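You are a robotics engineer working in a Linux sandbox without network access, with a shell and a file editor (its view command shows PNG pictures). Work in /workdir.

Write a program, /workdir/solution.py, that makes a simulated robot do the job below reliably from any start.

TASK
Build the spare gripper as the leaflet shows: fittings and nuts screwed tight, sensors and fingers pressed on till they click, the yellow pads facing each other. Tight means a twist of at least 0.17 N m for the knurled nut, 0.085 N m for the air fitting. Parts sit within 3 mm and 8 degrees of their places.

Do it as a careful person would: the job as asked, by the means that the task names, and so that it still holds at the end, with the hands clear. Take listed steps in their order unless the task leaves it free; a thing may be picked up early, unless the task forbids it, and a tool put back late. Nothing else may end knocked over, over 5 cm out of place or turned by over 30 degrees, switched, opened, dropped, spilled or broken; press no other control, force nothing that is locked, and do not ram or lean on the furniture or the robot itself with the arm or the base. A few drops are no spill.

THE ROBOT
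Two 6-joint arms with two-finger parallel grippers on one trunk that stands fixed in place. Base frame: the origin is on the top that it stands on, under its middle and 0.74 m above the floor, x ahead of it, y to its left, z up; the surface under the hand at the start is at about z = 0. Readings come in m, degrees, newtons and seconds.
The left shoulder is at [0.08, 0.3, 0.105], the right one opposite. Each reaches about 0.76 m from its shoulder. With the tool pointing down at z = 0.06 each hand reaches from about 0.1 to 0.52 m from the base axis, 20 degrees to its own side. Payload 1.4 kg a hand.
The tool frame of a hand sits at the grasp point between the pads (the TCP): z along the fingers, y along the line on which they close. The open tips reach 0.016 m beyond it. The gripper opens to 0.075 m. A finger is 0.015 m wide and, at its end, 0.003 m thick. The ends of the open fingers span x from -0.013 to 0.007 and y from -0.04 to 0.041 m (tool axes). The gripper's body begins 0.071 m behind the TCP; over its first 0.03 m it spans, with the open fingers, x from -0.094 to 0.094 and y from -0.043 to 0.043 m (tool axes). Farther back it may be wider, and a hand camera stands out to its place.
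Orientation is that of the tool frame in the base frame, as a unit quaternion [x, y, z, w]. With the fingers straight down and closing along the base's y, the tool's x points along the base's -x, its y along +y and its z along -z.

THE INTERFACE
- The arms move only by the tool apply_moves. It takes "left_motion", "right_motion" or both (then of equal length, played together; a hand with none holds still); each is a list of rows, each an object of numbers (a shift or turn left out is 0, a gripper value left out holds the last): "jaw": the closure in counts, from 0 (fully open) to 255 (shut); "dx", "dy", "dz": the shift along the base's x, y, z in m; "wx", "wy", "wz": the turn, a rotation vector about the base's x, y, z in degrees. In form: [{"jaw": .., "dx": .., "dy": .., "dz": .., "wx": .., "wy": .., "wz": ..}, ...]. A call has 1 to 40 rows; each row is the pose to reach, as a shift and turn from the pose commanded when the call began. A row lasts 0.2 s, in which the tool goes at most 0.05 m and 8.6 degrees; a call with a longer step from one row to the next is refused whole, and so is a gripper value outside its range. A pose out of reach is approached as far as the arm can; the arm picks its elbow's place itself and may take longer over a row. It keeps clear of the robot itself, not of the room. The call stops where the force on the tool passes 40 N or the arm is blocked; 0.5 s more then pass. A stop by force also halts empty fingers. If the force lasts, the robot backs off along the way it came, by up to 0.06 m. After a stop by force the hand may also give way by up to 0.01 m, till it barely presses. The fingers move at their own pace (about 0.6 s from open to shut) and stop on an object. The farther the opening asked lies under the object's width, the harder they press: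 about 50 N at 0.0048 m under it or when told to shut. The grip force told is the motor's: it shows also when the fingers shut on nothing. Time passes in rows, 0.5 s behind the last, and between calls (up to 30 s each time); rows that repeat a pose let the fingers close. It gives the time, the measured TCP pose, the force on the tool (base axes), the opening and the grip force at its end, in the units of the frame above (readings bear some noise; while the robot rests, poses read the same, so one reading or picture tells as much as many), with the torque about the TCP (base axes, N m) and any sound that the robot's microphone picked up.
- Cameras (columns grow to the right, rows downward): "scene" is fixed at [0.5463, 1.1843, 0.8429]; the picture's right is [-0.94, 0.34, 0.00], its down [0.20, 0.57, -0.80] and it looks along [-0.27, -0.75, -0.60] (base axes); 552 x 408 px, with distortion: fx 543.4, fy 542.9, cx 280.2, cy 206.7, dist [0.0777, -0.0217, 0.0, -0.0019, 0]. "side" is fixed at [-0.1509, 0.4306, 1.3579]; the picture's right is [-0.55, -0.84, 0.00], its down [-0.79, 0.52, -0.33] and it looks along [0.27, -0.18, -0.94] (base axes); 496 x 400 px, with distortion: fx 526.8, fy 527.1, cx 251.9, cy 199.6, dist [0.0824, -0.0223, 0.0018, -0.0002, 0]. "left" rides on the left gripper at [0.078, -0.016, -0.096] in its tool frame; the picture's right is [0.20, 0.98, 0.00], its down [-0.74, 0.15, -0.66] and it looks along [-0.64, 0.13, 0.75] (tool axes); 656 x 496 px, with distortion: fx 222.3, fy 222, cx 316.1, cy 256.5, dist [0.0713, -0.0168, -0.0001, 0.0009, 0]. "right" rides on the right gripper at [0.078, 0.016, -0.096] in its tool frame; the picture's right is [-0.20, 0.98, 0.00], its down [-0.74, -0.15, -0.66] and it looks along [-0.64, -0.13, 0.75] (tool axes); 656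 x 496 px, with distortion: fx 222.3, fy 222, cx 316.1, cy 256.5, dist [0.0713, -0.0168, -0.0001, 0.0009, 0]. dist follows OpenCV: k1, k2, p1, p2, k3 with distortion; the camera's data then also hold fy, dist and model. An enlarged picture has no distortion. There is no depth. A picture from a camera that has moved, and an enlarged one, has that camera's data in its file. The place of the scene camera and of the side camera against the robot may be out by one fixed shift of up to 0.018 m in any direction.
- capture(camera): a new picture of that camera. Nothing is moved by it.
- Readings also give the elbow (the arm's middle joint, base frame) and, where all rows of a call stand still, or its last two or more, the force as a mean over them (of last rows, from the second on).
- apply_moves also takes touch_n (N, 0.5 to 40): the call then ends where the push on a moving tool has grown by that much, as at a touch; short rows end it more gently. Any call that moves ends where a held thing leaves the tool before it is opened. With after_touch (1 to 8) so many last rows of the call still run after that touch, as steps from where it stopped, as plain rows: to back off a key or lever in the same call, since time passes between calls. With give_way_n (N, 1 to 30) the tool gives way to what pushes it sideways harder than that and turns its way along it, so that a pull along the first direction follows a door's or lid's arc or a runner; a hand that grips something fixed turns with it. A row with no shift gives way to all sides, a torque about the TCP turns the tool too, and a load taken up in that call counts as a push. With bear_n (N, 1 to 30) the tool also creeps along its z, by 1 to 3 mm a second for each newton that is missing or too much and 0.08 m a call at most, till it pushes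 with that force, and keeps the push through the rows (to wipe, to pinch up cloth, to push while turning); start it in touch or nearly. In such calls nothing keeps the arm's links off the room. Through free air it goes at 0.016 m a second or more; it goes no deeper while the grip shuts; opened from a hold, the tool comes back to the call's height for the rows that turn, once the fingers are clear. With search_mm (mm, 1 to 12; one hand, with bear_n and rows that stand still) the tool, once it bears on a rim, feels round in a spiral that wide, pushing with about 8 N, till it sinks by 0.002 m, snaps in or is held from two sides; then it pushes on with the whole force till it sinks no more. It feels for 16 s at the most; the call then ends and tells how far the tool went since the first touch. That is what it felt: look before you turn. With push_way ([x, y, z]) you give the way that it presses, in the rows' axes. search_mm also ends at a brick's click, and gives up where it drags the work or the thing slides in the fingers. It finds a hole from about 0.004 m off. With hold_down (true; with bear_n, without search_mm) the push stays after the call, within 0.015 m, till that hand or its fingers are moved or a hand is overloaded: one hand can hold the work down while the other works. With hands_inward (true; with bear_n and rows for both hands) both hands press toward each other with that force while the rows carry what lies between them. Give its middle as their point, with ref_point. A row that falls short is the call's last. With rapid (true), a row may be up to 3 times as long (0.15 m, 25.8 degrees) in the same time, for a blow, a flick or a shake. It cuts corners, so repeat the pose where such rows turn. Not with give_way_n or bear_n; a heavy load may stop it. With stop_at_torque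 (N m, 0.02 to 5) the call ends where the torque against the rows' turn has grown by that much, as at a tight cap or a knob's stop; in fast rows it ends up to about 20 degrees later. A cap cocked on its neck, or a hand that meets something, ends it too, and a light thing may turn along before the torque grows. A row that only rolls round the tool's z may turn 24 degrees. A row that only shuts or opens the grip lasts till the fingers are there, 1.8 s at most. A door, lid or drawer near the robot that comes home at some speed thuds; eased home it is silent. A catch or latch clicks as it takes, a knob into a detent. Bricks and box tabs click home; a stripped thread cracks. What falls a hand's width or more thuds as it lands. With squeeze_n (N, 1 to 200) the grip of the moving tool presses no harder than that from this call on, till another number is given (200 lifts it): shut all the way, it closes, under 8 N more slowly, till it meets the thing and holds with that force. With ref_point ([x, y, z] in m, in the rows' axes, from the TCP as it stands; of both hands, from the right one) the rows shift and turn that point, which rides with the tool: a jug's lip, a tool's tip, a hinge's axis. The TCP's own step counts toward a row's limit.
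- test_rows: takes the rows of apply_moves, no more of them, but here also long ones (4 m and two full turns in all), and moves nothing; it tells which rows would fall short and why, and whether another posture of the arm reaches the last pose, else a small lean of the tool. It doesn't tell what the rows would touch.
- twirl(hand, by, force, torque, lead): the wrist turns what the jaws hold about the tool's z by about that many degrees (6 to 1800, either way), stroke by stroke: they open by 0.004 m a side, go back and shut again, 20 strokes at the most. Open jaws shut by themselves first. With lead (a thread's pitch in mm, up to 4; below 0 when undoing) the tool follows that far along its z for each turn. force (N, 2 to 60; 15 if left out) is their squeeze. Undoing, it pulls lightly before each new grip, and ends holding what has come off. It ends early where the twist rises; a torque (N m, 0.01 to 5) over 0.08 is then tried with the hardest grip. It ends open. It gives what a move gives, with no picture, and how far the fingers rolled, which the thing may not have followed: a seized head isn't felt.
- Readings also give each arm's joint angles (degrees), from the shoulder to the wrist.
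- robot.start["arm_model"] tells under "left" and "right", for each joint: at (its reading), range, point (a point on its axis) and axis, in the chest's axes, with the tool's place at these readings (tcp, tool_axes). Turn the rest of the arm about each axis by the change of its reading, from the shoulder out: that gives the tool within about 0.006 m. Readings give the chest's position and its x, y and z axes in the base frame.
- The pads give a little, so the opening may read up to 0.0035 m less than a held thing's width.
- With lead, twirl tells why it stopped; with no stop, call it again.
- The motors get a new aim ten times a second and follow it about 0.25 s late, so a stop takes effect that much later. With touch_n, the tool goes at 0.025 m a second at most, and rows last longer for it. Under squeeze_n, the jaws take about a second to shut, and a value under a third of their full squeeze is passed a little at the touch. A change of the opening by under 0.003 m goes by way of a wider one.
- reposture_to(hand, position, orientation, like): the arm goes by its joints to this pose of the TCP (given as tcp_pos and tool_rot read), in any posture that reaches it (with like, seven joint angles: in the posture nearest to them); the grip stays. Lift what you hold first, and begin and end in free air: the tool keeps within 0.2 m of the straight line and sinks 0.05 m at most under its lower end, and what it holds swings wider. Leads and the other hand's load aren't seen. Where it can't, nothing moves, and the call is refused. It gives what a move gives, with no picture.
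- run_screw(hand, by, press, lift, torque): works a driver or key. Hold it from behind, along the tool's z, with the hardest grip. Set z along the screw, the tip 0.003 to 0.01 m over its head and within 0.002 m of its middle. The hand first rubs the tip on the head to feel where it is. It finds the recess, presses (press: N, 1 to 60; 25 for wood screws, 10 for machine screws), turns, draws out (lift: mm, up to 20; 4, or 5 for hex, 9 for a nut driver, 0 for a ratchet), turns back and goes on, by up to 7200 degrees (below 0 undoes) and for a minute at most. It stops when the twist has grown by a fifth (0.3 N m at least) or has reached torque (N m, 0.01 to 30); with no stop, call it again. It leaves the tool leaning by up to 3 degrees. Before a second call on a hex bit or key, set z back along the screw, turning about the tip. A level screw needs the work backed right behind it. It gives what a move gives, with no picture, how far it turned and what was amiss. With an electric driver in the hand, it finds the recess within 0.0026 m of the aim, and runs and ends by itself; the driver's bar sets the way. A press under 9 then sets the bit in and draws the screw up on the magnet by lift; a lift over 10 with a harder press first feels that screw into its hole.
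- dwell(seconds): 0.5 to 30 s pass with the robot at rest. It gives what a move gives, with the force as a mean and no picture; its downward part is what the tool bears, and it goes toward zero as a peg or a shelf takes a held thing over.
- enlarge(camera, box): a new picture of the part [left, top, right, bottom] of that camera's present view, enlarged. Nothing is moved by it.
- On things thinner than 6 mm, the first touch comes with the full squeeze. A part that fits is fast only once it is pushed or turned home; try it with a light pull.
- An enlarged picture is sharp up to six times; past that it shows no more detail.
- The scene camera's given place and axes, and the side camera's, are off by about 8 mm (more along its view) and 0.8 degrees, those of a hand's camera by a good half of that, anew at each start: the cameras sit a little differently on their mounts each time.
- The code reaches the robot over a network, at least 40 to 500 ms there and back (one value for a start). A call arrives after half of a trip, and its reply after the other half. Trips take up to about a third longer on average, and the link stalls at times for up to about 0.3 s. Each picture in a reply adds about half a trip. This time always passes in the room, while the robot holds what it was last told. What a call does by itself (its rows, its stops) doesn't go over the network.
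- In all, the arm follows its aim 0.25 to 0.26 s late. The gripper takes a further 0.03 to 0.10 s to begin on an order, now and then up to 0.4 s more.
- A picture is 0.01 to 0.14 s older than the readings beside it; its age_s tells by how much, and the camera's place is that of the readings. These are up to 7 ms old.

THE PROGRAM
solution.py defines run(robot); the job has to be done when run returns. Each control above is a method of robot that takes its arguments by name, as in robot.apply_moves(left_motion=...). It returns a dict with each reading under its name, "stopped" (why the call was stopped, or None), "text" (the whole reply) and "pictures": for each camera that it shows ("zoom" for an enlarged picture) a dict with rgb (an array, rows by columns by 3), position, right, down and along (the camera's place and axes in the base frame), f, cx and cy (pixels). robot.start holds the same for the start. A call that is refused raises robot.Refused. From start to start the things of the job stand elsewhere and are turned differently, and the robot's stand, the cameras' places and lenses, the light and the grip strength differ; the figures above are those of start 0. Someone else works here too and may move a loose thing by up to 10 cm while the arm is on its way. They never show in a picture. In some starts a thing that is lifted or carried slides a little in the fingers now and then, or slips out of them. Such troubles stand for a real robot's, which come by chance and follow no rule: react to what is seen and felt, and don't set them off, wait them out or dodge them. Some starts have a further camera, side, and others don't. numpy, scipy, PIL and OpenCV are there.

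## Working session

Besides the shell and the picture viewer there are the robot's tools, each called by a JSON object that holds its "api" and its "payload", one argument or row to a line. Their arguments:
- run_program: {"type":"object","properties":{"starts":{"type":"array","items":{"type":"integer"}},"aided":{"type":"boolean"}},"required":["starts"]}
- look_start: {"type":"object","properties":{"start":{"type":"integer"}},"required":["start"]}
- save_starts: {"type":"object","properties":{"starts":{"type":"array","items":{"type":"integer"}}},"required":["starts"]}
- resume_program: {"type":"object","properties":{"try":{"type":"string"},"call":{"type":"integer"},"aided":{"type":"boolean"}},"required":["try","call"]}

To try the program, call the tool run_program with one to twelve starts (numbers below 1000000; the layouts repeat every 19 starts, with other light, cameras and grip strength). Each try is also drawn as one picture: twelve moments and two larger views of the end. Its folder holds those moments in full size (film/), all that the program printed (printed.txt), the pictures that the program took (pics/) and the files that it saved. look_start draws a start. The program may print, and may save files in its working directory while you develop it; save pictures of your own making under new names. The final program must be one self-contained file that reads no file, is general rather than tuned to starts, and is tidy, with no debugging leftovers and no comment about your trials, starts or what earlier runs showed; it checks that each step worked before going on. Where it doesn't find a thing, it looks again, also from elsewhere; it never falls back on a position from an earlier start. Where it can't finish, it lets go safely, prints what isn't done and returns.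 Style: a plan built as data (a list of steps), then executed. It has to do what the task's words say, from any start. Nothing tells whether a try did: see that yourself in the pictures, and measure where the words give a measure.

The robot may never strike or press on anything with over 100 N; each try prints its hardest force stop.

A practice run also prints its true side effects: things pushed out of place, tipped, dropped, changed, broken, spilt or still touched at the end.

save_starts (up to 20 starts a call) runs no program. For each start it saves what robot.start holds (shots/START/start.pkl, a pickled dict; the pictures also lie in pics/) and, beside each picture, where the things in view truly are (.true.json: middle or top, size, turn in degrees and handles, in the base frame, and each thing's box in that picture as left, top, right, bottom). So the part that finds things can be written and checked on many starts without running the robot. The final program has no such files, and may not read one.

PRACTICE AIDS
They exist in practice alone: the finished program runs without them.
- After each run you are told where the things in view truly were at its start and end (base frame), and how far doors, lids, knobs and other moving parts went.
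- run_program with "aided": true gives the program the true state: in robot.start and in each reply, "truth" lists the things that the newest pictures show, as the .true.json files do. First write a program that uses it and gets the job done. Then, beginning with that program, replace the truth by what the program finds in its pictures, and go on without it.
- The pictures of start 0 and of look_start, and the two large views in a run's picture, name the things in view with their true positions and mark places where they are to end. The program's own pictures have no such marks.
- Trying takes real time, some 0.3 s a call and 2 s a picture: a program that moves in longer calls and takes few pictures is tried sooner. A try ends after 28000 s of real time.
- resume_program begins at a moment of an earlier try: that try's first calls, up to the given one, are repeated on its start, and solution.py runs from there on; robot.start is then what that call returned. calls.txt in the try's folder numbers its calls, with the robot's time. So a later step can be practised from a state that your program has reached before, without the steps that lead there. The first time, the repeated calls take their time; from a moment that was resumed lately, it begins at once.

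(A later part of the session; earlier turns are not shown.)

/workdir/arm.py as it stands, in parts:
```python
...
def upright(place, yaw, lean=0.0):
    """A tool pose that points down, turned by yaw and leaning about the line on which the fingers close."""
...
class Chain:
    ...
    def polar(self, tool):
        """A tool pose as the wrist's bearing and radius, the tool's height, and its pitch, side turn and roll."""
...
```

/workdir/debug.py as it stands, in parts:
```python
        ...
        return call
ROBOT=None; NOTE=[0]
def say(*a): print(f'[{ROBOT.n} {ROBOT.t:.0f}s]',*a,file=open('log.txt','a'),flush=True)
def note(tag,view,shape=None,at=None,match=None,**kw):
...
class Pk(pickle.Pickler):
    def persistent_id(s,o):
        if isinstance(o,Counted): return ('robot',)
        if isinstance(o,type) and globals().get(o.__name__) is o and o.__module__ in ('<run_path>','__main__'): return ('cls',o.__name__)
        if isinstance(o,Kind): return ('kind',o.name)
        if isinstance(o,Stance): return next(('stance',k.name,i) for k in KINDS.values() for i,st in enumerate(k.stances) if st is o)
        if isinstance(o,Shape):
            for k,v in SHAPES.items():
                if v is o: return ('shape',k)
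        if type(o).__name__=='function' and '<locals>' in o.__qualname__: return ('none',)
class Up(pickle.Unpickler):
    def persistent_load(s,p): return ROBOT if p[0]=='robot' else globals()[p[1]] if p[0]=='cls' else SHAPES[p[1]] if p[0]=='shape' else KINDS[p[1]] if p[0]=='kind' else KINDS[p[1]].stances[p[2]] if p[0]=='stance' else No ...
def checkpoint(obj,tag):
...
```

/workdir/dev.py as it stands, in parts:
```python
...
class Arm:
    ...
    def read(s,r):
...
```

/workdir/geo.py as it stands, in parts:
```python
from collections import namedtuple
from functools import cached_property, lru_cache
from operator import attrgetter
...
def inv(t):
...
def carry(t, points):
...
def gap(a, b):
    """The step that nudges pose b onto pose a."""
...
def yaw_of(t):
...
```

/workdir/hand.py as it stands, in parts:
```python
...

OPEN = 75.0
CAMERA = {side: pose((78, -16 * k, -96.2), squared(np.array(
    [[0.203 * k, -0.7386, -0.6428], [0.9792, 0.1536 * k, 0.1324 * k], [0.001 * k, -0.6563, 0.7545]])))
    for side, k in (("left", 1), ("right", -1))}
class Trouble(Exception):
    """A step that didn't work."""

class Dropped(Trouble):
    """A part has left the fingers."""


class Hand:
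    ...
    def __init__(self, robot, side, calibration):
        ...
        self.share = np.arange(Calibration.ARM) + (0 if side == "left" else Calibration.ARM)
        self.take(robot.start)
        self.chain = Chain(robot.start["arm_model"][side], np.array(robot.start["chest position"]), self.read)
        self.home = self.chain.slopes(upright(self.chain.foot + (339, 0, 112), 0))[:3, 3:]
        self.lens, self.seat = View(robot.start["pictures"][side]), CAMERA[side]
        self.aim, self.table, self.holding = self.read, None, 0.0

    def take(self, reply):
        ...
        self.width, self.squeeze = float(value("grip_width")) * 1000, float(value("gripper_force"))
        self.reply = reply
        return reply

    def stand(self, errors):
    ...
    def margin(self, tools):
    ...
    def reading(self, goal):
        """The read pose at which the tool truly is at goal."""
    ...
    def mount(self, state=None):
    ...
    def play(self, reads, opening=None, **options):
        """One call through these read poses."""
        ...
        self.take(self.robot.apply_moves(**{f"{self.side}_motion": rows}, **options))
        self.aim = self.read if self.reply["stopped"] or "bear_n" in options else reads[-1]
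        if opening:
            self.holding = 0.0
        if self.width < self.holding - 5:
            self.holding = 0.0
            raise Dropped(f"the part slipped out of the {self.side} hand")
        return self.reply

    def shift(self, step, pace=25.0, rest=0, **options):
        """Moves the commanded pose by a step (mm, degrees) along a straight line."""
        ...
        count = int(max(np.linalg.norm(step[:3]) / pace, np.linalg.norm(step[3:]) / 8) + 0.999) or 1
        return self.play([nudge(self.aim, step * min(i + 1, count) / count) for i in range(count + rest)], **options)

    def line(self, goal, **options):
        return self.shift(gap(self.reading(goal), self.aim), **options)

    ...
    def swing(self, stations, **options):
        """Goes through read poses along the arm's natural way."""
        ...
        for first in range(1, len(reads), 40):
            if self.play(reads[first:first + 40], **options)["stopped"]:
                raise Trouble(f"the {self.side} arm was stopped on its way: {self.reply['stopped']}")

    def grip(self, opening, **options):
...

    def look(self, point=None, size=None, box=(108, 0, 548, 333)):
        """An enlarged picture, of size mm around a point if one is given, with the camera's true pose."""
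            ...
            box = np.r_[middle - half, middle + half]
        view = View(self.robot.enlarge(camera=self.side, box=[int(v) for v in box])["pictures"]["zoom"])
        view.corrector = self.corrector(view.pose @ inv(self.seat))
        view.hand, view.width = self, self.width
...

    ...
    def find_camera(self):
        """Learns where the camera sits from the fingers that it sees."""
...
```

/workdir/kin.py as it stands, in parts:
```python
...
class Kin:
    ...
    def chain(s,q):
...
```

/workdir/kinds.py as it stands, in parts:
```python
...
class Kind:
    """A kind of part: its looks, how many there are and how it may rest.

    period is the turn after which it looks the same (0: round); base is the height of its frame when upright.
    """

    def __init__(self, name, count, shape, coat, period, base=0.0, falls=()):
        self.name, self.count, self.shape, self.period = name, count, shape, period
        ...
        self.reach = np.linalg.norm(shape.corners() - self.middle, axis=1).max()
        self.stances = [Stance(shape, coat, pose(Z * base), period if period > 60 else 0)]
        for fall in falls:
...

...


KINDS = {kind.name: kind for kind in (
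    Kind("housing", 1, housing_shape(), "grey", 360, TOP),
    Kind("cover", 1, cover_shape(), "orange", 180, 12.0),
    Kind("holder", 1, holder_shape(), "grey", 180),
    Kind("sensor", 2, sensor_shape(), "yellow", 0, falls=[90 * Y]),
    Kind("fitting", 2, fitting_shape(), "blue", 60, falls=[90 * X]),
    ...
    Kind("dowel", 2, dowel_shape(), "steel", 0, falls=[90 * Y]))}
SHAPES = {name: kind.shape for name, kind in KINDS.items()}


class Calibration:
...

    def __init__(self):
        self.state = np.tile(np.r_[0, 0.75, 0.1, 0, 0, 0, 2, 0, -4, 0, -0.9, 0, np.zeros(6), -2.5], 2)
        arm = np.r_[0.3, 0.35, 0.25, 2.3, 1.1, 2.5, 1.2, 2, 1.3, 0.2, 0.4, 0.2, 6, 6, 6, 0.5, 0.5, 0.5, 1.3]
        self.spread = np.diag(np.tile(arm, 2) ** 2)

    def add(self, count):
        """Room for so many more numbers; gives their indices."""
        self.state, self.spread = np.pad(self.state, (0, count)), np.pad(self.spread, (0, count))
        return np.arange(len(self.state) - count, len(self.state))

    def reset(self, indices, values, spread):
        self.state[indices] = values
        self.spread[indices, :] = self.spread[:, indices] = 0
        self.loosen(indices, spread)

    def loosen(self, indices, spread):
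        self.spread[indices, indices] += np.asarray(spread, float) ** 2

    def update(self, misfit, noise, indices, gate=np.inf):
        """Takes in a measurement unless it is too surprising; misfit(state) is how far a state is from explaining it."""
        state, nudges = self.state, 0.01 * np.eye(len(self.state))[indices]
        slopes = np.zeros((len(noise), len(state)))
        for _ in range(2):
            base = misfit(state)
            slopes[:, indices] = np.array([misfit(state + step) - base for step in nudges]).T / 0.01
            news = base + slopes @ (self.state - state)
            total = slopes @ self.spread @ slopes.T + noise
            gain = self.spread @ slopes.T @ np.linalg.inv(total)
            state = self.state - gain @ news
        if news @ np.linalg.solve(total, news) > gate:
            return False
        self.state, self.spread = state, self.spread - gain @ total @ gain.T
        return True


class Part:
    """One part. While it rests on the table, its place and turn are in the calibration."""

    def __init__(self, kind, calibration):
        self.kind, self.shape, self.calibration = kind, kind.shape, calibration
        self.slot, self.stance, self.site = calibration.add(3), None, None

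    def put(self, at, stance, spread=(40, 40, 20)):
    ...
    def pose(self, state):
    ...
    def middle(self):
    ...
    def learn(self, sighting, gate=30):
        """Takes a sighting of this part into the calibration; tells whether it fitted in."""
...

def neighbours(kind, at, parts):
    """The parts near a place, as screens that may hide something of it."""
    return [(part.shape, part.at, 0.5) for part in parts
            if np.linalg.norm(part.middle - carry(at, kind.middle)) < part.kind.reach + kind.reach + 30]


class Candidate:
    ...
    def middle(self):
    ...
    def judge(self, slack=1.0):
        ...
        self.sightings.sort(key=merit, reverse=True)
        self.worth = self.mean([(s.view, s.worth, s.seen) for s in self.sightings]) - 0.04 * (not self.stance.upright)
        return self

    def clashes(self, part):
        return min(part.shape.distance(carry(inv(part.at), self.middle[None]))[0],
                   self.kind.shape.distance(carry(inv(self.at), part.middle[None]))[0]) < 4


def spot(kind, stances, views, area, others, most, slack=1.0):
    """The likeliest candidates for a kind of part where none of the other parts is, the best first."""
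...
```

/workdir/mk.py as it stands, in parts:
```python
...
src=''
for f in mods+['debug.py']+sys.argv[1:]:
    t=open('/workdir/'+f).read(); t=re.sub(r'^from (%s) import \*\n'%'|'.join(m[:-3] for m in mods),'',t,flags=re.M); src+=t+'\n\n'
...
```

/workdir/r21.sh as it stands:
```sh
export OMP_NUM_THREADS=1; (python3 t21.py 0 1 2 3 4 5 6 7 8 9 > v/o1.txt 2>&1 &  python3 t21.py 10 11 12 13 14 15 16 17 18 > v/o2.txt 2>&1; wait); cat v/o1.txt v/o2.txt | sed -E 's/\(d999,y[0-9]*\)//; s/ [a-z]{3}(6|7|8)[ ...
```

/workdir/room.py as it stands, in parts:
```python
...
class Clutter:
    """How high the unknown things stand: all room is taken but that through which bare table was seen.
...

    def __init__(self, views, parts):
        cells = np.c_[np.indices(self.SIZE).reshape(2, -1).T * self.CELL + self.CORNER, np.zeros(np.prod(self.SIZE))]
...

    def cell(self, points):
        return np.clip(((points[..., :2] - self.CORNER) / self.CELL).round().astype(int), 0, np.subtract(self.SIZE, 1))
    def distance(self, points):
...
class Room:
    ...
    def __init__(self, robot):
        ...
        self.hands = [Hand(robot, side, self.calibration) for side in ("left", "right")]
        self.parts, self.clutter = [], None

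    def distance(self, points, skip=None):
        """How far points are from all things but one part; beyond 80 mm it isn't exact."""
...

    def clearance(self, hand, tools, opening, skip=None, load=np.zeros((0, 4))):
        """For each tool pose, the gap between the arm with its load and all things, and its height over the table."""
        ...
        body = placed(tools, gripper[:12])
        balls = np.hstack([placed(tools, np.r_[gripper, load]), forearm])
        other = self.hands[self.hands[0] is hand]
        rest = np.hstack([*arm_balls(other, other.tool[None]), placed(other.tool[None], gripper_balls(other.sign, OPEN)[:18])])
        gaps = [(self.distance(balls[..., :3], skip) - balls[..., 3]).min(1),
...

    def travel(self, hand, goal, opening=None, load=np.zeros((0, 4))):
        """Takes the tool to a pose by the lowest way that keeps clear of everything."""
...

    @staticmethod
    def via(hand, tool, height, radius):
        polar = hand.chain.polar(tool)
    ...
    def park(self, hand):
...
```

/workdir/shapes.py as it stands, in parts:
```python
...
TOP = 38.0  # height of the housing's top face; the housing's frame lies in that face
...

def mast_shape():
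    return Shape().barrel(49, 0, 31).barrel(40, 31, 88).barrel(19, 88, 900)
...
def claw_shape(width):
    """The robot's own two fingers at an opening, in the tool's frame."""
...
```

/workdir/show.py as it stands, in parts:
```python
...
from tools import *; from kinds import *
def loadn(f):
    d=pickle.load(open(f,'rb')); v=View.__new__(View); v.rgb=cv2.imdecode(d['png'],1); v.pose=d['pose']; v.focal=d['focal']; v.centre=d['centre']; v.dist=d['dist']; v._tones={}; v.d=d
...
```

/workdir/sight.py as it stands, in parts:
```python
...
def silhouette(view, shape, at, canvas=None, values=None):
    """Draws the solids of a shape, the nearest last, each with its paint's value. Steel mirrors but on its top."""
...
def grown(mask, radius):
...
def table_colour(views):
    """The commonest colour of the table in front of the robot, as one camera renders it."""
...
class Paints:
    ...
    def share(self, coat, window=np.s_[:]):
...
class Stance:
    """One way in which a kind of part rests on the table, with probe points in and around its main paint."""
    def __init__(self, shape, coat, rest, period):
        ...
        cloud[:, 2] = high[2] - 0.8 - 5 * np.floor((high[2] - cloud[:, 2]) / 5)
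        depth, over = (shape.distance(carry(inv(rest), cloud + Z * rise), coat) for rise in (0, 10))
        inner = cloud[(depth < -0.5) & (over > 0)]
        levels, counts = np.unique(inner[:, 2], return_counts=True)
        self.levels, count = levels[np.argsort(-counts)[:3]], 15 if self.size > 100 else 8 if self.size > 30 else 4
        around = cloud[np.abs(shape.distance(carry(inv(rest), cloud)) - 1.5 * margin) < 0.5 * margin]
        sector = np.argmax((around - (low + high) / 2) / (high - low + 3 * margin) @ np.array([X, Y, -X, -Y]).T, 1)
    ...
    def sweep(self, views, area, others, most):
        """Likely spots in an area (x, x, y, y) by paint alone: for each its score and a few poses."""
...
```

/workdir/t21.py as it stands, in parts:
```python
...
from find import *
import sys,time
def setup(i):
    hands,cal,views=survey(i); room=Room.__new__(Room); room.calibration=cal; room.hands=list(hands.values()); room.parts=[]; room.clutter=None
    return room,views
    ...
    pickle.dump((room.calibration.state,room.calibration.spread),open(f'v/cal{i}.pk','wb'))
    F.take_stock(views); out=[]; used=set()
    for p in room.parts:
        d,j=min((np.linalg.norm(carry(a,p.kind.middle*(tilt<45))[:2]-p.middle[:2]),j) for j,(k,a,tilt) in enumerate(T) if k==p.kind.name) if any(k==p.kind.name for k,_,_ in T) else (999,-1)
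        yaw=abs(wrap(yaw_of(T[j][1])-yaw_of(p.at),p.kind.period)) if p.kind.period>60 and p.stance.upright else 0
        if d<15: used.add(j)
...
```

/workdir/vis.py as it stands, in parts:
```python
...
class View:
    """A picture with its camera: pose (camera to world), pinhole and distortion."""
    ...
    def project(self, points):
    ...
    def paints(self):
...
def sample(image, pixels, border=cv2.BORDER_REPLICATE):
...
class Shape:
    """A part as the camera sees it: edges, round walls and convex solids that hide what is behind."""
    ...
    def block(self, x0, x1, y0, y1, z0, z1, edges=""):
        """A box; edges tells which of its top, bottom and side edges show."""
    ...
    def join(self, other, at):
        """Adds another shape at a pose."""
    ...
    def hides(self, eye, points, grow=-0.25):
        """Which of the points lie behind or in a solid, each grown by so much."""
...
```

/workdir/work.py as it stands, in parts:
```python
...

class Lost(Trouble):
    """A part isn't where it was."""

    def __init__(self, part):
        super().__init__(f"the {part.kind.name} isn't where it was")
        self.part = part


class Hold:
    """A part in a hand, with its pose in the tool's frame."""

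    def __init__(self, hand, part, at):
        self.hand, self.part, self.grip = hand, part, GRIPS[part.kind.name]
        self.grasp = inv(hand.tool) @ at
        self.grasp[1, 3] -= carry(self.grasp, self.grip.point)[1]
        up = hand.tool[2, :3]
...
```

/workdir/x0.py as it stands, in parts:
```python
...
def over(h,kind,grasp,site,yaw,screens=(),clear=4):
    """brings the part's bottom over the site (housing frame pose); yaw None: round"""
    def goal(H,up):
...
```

View /workdir/v/a.png

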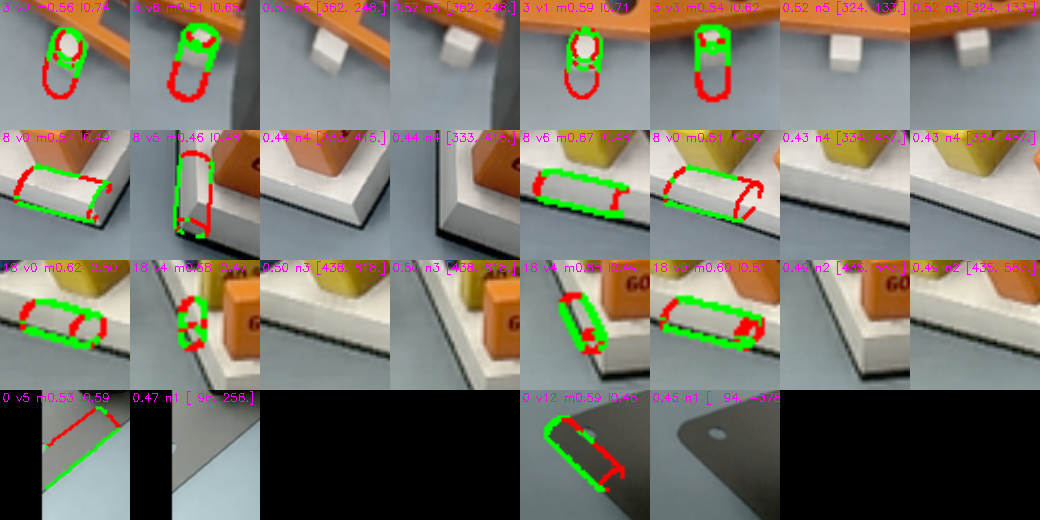

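```bash
cd /workdir && python3 - <<'EOF'
s=open('shapes.py').read()
s=s.replace('''def mast_shape():''','''def rest_shape():
    return Shape().block(-65, -55, -34, 34, 0, 12).block(55, 65, -34, 34, 0, 12)


def mast_shape():''')
open('shapes.py','w').write(s)

s=open('sight.py').read()
s=s.replace('''        depth, over = (shape.distance(carry(inv(rest), cloud + Z * rise), coat) for rise in (0, 10))
        inner = cloud[(depth < -0.5) & (over > 0)]''','''        local = carry(inv(rest), cloud)
        inner = cloud[(shape.distance(local, coat) < -0.5) & (shape.distance(local + 10 * rest[2, :3]) > 0)]''')
s=s.replace("np.abs(shape.distance(carry(inv(rest), cloud)) - 1.5 * margin)","np.abs(shape.distance(local) - 1.5 * margin)")
open('sight.py','w').write(s)

s=open('kinds.py').read()
s=s.replace('''    period is the turn after which it looks the same (0: round); base is the height of its frame when upright.
    """

    def __init__(self, name, count, shape, coat, period, base=0.0, falls=()):''','''    period is the turn after which it looks the same (0: round); bases are the heights of its frame when upright;
    falls are the turns by which it can tip over.
    """

    def __init__(self, name, count, shape, coat, period, bases=(0.0,), falls=()):''')
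s=s.replace("[Stance(shape, coat, pose(Z * base), period if period > 60 else 0)]","[Stance(shape, coat, pose(Z * base), period if period > 60 else 0) for base in bases]")
s=s.replace('"grey", 360, TOP)','"grey", 360, [TOP])').replace('"orange", 180, 12.0)','"orange", 180, [12.0, 0.0])')
s=s.replace('''SHAPES = {name: kind.shape for name, kind in KINDS.items()}
''','''REST = Kind("cover rest", 1, rest_shape(), "grey", 180)
''')
s=s.replace('''    def __init__(self, kind, calibration):
        self.kind, self.shape, self.calibration = kind, kind.shape, calibration
        self.slot, self.stance, self.site = calibration.add(3), None, None
''','''    def __init__(self, kind, calibration, worth=1.0):
        self.kind, self.calibration, self.worth = kind, calibration, worth
        self.slot, self.stance = calibration.add(3), None

    @property
    def shape(self):
        return self.kind.shape
''')
s=s.replace("for s in self.sightings]) - 0.04 * (not self.stance.upright)","for s in self.sightings])")
s=s.replace('''def neighbours(kind, at, parts):
    """The parts near a place, as screens that may hide something of it."""
    return [(part.shape, part.at, 0.5) for part in parts
            if np.linalg.norm(part.middle - carry(at, kind.middle)) < part.kind.reach + kind.reach + 30]''','''def neighbours(kind, at, parts):
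    """The other parts near a part at a pose, as screens that may hide something of it."""
    return [(part.shape, part.at, 0.5) for part in parts
            if 0 < np.linalg.norm(part.middle - carry(at, kind.middle)) < part.kind.reach + kind.reach + 30]''')
s=s.replace('''    def clashes(self, part):
        return min(part.shape.distance(carry(inv(part.at), self.middle[None]))[0],
                   self.kind.shape.distance(carry(inv(self.at), part.middle[None]))[0]) < 4
''','''    def clashes(self, part):
        return part.kind is not REST and min(part.shape.distance(carry(inv(part.at), self.middle[None]))[0],
                                             self.kind.shape.distance(carry(inv(self.at), part.middle[None]))[0]) < 3
''')
open('kinds.py','w').write(s)

s=open('debug.py').read()
s=s.replace("ROBOT=None;","SHAPES={k:v.shape for k,v in KINDS.items()}\nROBOT=None;")
s=s.replace("if isinstance(o,Kind): return ('kind',o.name)","if isinstance(o,Kind) and (KINDS.get(o.name) is o or o is REST): return ('kind',o.name)")
s=s.replace("if isinstance(o,Stance): return next(('stance',k.name,i) for k in KINDS.values() for i,st in enumerate(k.stances) if st is o)","if isinstance(o,Stance): return next((('stance',k.name,i) for k in KINDS.values() for i,st in enumerate(k.stances) if st is o),None)")
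s=s.replace("KINDS[p[1]] if p[0]=='kind'","KINDS.get(p[1],REST) if p[0]=='kind'")
open('debug.py','w').write(s)
s=open('show.py').read()
s=s.replace("def loadn","SHAPES={k:v.shape for k,v in KINDS.items()}\ndef loadn")
open('show.py','w').write(s)

s=open('room.py').read()
a=s.index('    def __init__(self, views, parts):'); b=s.index('    def cell(self, points):')
s=s[:a]+'''    def __init__(self):
        self.cells = np.dstack([*(np.indices(self.SIZE) * self.CELL + self.CORNER[:, None, None]), np.zeros(self.SIZE)])
        self.heights, self.spaces = np.full(self.SIZE, 600.0), None

    def carve(self, views, parts):
        """Frees the room that these views show to be empty but for the known parts."""
        strange, masked = np.zeros((2, *self.SIZE), bool)
        for view in views:
            known = grown(sum(silhouette(view, part.shape, part.at) for part in parts), 9)
            other = cv2.blur(view.paints.share("bare"), (5, 5)) < 0.5
            bare = view.paints.free & ~grown(other, 4)
            marks = np.dstack([bare, view.paints.free & other & ~known, known]).astype(np.float32)
            for level in self.LEVELS[:-3]:
                points = self.cells + Z * level
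                seen = sample(marks, view.project(points), cv2.BORDER_CONSTANT) > 0.5
                seen &= ((points - view.pose[:3, 3]) @ view.pose[:3, 2:3] > 40) & (level < view.pose[2, 3] - 30)
                self.heights[seen[..., 0] & (self.heights > level)] = level
                if not level:
                    strange, masked = strange | seen[..., 1], masked | seen[..., 2]
        self.heights[masked & ~strange] = 0
        for part in parts:
            self.heights[self.under(part)] = 0
        if self.spaces is None:
            self.heights[~strange & (self.cells[..., 0] < 430) & (np.abs(self.cells[..., 1]) < 430)] = 0
        heights = cv2.morphologyEx(self.heights, cv2.MORPH_OPEN, np.ones((2, 2)))
        wall = cv2.erode(np.uint8(heights > 300), np.ones((self.SIZE[0] * 2 // 3, 1)), borderValue=0).any(0)
        heights[self.cells[..., 0] < 110] = 0
        slope = 1.73 * self.CELL * cv2.distanceTransform(np.uint8(heights > 0), cv2.DIST_L2, 5)
        heights = np.where(wall, 600, np.minimum(heights, 20 + slope))
        self.spaces = [(cv2.distanceTransform(np.uint8(heights <= level), cv2.DIST_L2, 5) - 0.5) * self.CELL
                       for level in self.LEVELS[:-1]]

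    def under(self, part):
        outline = cv2.convexHull(carry(part.at, part.shape.corners())[:, :2].astype(np.float32))
        corners = self.cell(outline[:, 0])[:, ::-1].astype(np.int32)
        return grown(cv2.fillConvexPoly(np.zeros(self.SIZE, np.uint8), corners, 1), 2)

'''+s[b:]
s=s.replace('''        self.parts, self.clutter = [], None
''','''        self.parts, self.clutter = [], Clutter()

    def all(self, name):
        return [part for part in self.parts if part.kind.name == name]

    def other(self, hand):
        return self.hands[self.hands[0] is hand]
''')
s=s.replace("other = self.hands[self.hands[0] is hand]\n        rest","other = self.other(hand)\n        rest")
s=s.replace("skip=None, load=np.zeros((0, 4))):","skip=None):").replace("np.r_[gripper, load]","np.r_[gripper, hand.load]")
a=s.index('    def travel(self'); b=s.index('    @staticmethod\n    def via')
s=s[:a]+'''    def travel(self, hand, goal, opening=None):
        """Takes the tool to a pose by a way that keeps clear of everything; a long way leads over the loose parts."""
        ways, far = [], np.linalg.norm(gap(goal, hand.tool)[:2]) > 70
        for height, radius in [(h, r) for h in (0, 60, 85, 100, 120, 145, 170, 200)[2 * far:] for r in (600, 330)]:
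            stations = [self.via(hand, end, height, radius) for end in (hand.tool, goal)] + [goal]
            tools = np.array(sum((hand.chain.sweep(a, b, 0.4) for a, b in zip([hand.tool] + stations, stations)), [hand.tool]))
            clear = np.minimum(*self.clearance(hand, tools, max(hand.width, opening or 0)))
            away = [clear[end] - 2 + 0.3 * np.linalg.norm(tools[:, :3, 3] - tools[end, :3, 3], axis=1) for end in (0, -1)]
            spare = (clear - np.minimum(np.minimum(*away), 16)).min() - 50 * (hand.margin(tools[1:]).min() < -2)
            ways.append((spare, stations))
            if spare >= 0:
                break
        spare, stations = max(ways, key=lambda way: way[0])
        say("travel", hand.side, len(ways), round(spare, 1), goal[:3, 3])
        if spare < -14:
            raise Trouble(f"there is no clear way for the {hand.side} arm")
        self.calibration.loosen(hand.share[:6], 0.08)
        fresh = [b for a, b in zip([hand.tool] + stations, stations) if np.abs(gap(a, b)).max() > 0.1]
        hand.swing([hand.reading(station) for station in fresh or [goal]], opening=opening)

'''+s[b:]
open('room.py','w').write(s)

s=open('hand.py').read()
s=s.replace('''        self.take(robot.start)
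''','''        self.heard, self.hold = "", None
        self.take(robot.start)
''').replace("self.aim, self.table, self.holding = self.read, None, 0.0","self.aim, self.table, self.holding = self.read, None, 0.0")
s=s.replace('''        self.reply = reply
        return reply
''','''        self.stopped, self.reply = reply["stopped"], reply
        self.listen(reply)

    def listen(self, reply):
        self.heard += "".join(line for line in reply["text"].splitlines() if line.startswith("heard"))

    @property
    def load(self):
        """Points of the held part, as balls in the tool's frame."""
        return self.hold.balls if self.hold else np.zeros((0, 4))
''')
s=s.replace('''        self.aim = self.read if self.reply["stopped"] or "bear_n" in options else reads[-1]
        if opening:
            self.holding = 0.0
        if self.width < self.holding - 5:
            self.holding = 0.0
            raise Dropped(f"the part slipped out of the {self.side} hand")
        return self.reply
''','''        self.aim = self.read if self.stopped or "bear_n" in options else reads[-1]
        if opening:
            self.hold = None
        if self.hold and self.width < self.hold.grip.width - 6.5:
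            part, self.hold = self.hold.part, None
            raise Dropped(part, self.tool[:3, 3])
''')
s=s.replace("self.aim, self.table, self.holding = self.read, None, 0.0","self.aim, self.table = self.read, None")
s=s.replace('''class Dropped(Trouble):
    """A part has left the fingers."""
''','''class Lost(Trouble):
    """A part isn't where it was."""

    def __init__(self, part):
        super().__init__(f"the {part.kind.name} isn't where it was")
        self.part, self.place = part, part.middle


class Dropped(Trouble):
    """A part has left the fingers."""

    def __init__(self, part, place):
        super().__init__(f"the {part.kind.name} has left the fingers")
        self.part, self.place = part, place
''')
s=s.replace('''            if self.play(reads[first:first + 40], **options)["stopped"]:
                raise Trouble(f"the {self.side} arm was stopped on its way: {self.reply['stopped']}")''','''            self.play(reads[first:first + 40], **options)
            if self.stopped:
                raise Trouble(f"the {self.side} arm was stopped on its way: {self.stopped}")''')
s=s.replace("return self.play(","self.play(").replace("return self.shift(","self.shift(")
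s=s.replace("def look(self, point=None, size=None, box=(108, 0, 548, 333)):","def look(self, point=None, size=None, box=WIDE):")
s=s.replace("OPEN = 75.0\n","OPEN = 75.0\nWIDE = (108, 0, 548, 333)  # the part of a hand camera's picture that overlooks the table\n")
s=s.replace('''        view = View(self.robot.enlarge(camera=self.side, box=[int(v) for v in box])["pictures"]["zoom"])
''','''        reply = self.robot.enlarge(camera=self.side, box=[int(v) for v in box])
        self.listen(reply)
        view = View(reply["pictures"]["zoom"])
''')
open('hand.py','w').write(s)
EOF
cat > find.py <<'EOF'
from room import *

TABLE = (-40, 640, -640, 640)
# Tool poses from which the left hand overlooks its side (x, y, z, yaw, lean); the right hand mirrors them.
SURVEY = [(360, 290, 235, 0, 20), (340, 130, 235, -25, 20), (180, 130, 185, -100, 13), (215, 170, 175, -40, 7),
          (350, 300, 190, 65, 22), (225, 330, 130, 100, 15), (235, 300, 165, 0, 5)]
GROUPS = [("housing", "cover", "holder"), ("nut", "pinion", "fitting"), ("sensor", "finger"), ("rack", "dowel")]


class Finder:
    """Finds the parts in the hand cameras' pictures."""

    def __init__(self, room):
        self.room, self.missing = room, [kind for kind in KINDS.values() for _ in range(kind.count)]
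        self.misses, self.random = [], np.random.default_rng(0)

    def survey(self):
        """The first look at the table."""
        views = []
        for hand in self.room.hands:
            for index, (x, y, z, yaw, lean) in enumerate(SURVEY):
                hand.swing([upright((x, y * hand.sign, z), yaw * hand.sign, lean)], opening=OPEN)
                if not index:
                    hand.find_camera()
                views.append(hand.look())
            hand.table = table_colour(views[-len(SURVEY):])
        self.calibrate(views)
        self.take_stock(views, TABLE)

    def calibrate(self, views):
        """Learns the arms' errors from the parts of striking colour, which even a single view shows well."""
        marks = {}
        for names in (("cover",), ("sensor",), ("nut", "pinion"), ("fitting",)):
            found = [c for view in views for kind in map(KINDS.get, names)
                     for c in spot(kind, kind.stances[:1], [view.hand.place(view)], TABLE, marks, 3, 3.0) if c.worth > 0.55]
            for candidate in sorted(found, key=lambda c: -c.worth):
                sighting = candidate.sightings[0]
                view = sighting.view.hand.place(sighting.view)
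                at = view.pose @ sighting.relative
                apart = {part: np.linalg.norm(part.at[:2, 3] - at[:2, 3]) for part in marks}
                alike = sorted((part for part in marks if part.kind is candidate.kind), key=apart.get)
                known = next((part for part in alike if view not in marks[part] and part.learn(sighting, 20)), None)
                if known:
                    marks[known].append(view)
                elif len(alike) < candidate.kind.count and candidate.worth > 0.6 and min(apart.values(), default=99) > 25:
                    part = Part(candidate.kind, self.room.calibration)
                    part.put(at, candidate.stance)
                    part.learn(sighting)
                    marks[part] = [view]

    def take_stock(self, views, area, dropped=None):
        """Adds the missing parts that the views show: first those that clearly stand upright, then the others."""
        for least, fallen in ((0.58, False), (0.48, True)):
            for names in GROUPS:
                for view in views:
                    view.hand.place(view)
                found = [c for kind in set(self.missing) if kind.name in names
                         for c in spot(kind, kind.stances if fallen or kind is dropped else kind.stances[:1], views, area,
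                                       self.room.parts, self.missing.count(kind) + (12 if kind.name == "dowel" else 3))]
                for candidate in found:
                    candidate.worth -= 0.07 * (candidate.stance is not candidate.kind.stances[0] and candidate.kind is not dropped)
                    candidate.worth -= 0.1 * sum(name == candidate.kind.name and np.linalg.norm(place - candidate.middle) < 15
                                                 for name, place in self.misses)
                for candidate in sorted(found, key=lambda c: -c.worth):
                    if candidate.worth > least and candidate.kind in self.missing and not any(map(candidate.clashes, self.room.parts)):
                        self.add(candidate)
        self.room.clutter.carve([view.hand.place(view) for view in views], self.room.parts)

    def add(self, candidate):
        room = self.room
        part = Part(candidate.kind, room.calibration, candidate.worth)
        part.put(candidate.at, candidate.stance, (6, 6, 10))
        for sighting in candidate.sightings:
            if sighting.worth > 0.5 and sighting.seen > 0.7:
                part.learn(sighting, 20)
        room.parts.append(part)
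        self.missing.remove(part.kind)
        say("found", part.kind.name, part.kind.stances.index(part.stance), part.middle, round(yaw_of(part.at)), round(part.worth, 2), true_gap(part))
        if part.stance is KINDS["cover"].stances[0] and not room.all(REST.name):
            rest = Part(REST, room.calibration)
            rest.put(part.at, REST.stances[0], (0, 0, 0))
            room.parts.append(rest)

    def forget(self, part):
        """Counts a part as missing; what was taken for it is clutter till the table is seen there."""
        self.missing.append(part.kind)
        if part in self.room.parts:
            self.room.parts.remove(part)
            self.room.clutter.heights[self.room.clutter.under(part)] = 30
            self.misses.append((part.kind.name, part.middle))

    def search(self, kind, near=None, dropped=False):
        """Looks for a missing part from new places: round a point if one is given, then all over the table."""
        rounds = [] if near is None else [(near[0] + np.array([-r, r]), near[1] + np.array([-r, r]), count)
                                          for r, count in ((125, 4), (230, 7))]
        before = self.missing.count(kind)
        for xs, ys, count in rounds + [(TABLE[:2], TABLE[2:], 14)] * 3:
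            area = (*np.clip(xs, *TABLE[:2]), *np.clip(ys, *TABLE[2:]))
            self.take_stock(self.overlook(area, count), area, kind if dropped else None)
            if self.missing.count(kind) < before:
                return
        raise Hopeless(f"the {kind.name} can't be found")

    def overlook(self, area, count):
        """Views that together show an area well, each part of it from several sides."""
        room, options, views = self.room, [], []
        cells = np.mgrid[area[0]:area[1]:20j, area[2]:area[3]:30j, 15:16].reshape(3, -1).T
        need = 1.0 * (room.clutter.distance(cells + 60 * Z) > 0) + 0.3
        for hand in room.hands:
            polars = self.random.uniform((-115, 110, 100, -28, 0, -70), (115, 380, 240, 0, 0, 70), (300, 6))
            tools = np.array([hand.chain.tool(polar) for polar in polars])
            tools = tools[hand.margin(tools) > 4]
            for tool in tools[np.minimum(*room.clearance(hand, tools, OPEN)) > 30]:
                hand.lens.pose = tool @ hand.mount()
                pixels, depth = hand.lens.project(cells), np.linalg.norm(cells - hand.lens.pose[:3, 3], axis=1)
                shown = ((pixels > np.add(WIDE[:2], 25)) & (pixels < np.subtract(WIDE[2:], 25))).all(1)
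                shown &= ~claw_shape(OPEN).hides(hand.mount()[:3, 3], carry(inv(tool), cells), 6)
                options.append((hand, tool, shown * np.minimum(280 / depth, 1) ** 2))
        chosen = []
        for _ in range(count):
            apart = lambda tool: min([np.linalg.norm(gap(tool, other)[:3]) for _, other in chosen] + [110])
            hand, tool, shown = max(options, key=lambda option: option[2] @ need * apart(option[1]))
            chosen.append((hand, tool))
            need = need * (1 - 0.7 * shown)
        for hand, tool in sorted(chosen, key=lambda choice: (choice[0].sign, choice[0].chain.polar(choice[1])[0])):
            room.park(room.other(hand))
            with suppress(Blocked):
                room.travel(hand, tool, None if hand.hold else OPEN)
                views.append(hand.look())
                note("over", views[-1])
        return views
EOF
python3 - <<'EOF'
s=open('/workdir/hand.py').read()
s=s.replace('''class Lost(Trouble):''','''class Hopeless(Trouble):
    """Trouble against which no further try helps."""


class Blocked(Trouble):
    """An arm has no clear way."""


class Lost(Trouble):''',1)
open('/workdir/hand.py','w').write(s)
s=open('/workdir/room.py').read()
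s=s.replace('raise Trouble(f"there is no clear way','raise Blocked(f"there is no clear way')
open('/workdir/room.py','w').write(s)
s=open('/workdir/geo.py').read()
s=s.replace("from functools","from contextlib import suppress\nfrom functools",1)
open('/workdir/geo.py','w').write(s)
s=open('/workdir/t21.py').read()
s=s.replace("room.clutter=None","room.clutter=Clutter()").replace("F.take_stock(views)","F.take_stock(views,TABLE)").replace("    for p in room.parts:\n","    for p in room.parts:\n        if p.kind is REST: continue\n")
s=s.replace("import sys,time","import sys,time\nbuiltins.say=builtins.true_gap=lambda *a:None")
open('/workdir/t21.py','w').write(s)
EOF
grep -n "stopped" debug.py replay.py | head; python3 - <<'EOF'
import pickle; d=pickle.load(open('/workdir/runs/019_start1/survey.pkl','rb')); print([k for k in d['start']]); print(d['log'][-1][2]['text'][:600])
EOF
bash r21.sh
```

```text
['stopped', 'text', 'time_s', 'left_tcp_pos', 'left_tool_rot', 'left_wrist_force', 'left_torque', 'left_grip_width', 'left_gripper_force', 'left_joint angles', 'left_elbow', 'right_tcp_pos', 'right_tool_rot', 'right_wrist_force', 'right_torque', 'right_grip_width', 'right_gripper_force', 'right_joint angles', 'right_elbow', 'chest position', 'chest axes', 'truth', 'pictures', 'arm_model']
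1.57 times; it has an f, cx and cy of its own
0 9+28s fin65(d6,y1) dow58 dow58 MISSED []
1 10+26s dow64 MISSED []
2 11+34s dow55 MISSED []
3 12+36s dow48 MISSED [('dowel', [475, -73])]
4 11+35s sen58(d6,y0) dow53 MISSED []
5 11+33s hou59 fin62(d7,y1) dow59 MISSED [('dowel', [489, -106])]
6 12+33s dow59 fit~49 dow57 MISSED []
7 9+29s dow56 MISSED [('rack', [25, 444])]
8 8+22s dow55(d6,y0) dow50 MISSED []
9 9+24s dow57 dow53 MISSED []
10 9+31s dow58 MISSED [('rack', [124, 450])]
11 9+37s sen62(d8,y0) fin51 dow58 MISSED []
12 11+36s fit59 dow59 dow53 MISSED []
13 12+39s fit51 dow57 MISSED [('finger', [539, 423])]
14 10+33s fin74(d2,y16) MISSED [('finger', [-3, 420])]
15 11+34s hou58 dow59 fit56 fit55 MISSED []
16 11+28s dow51 MISSED []
17 8+32s fin63(d7,y30) dow59 dow59 hou58 fit55 fit52 fin~66 MISSED []
18 8+21s rac64 MISSED []
```

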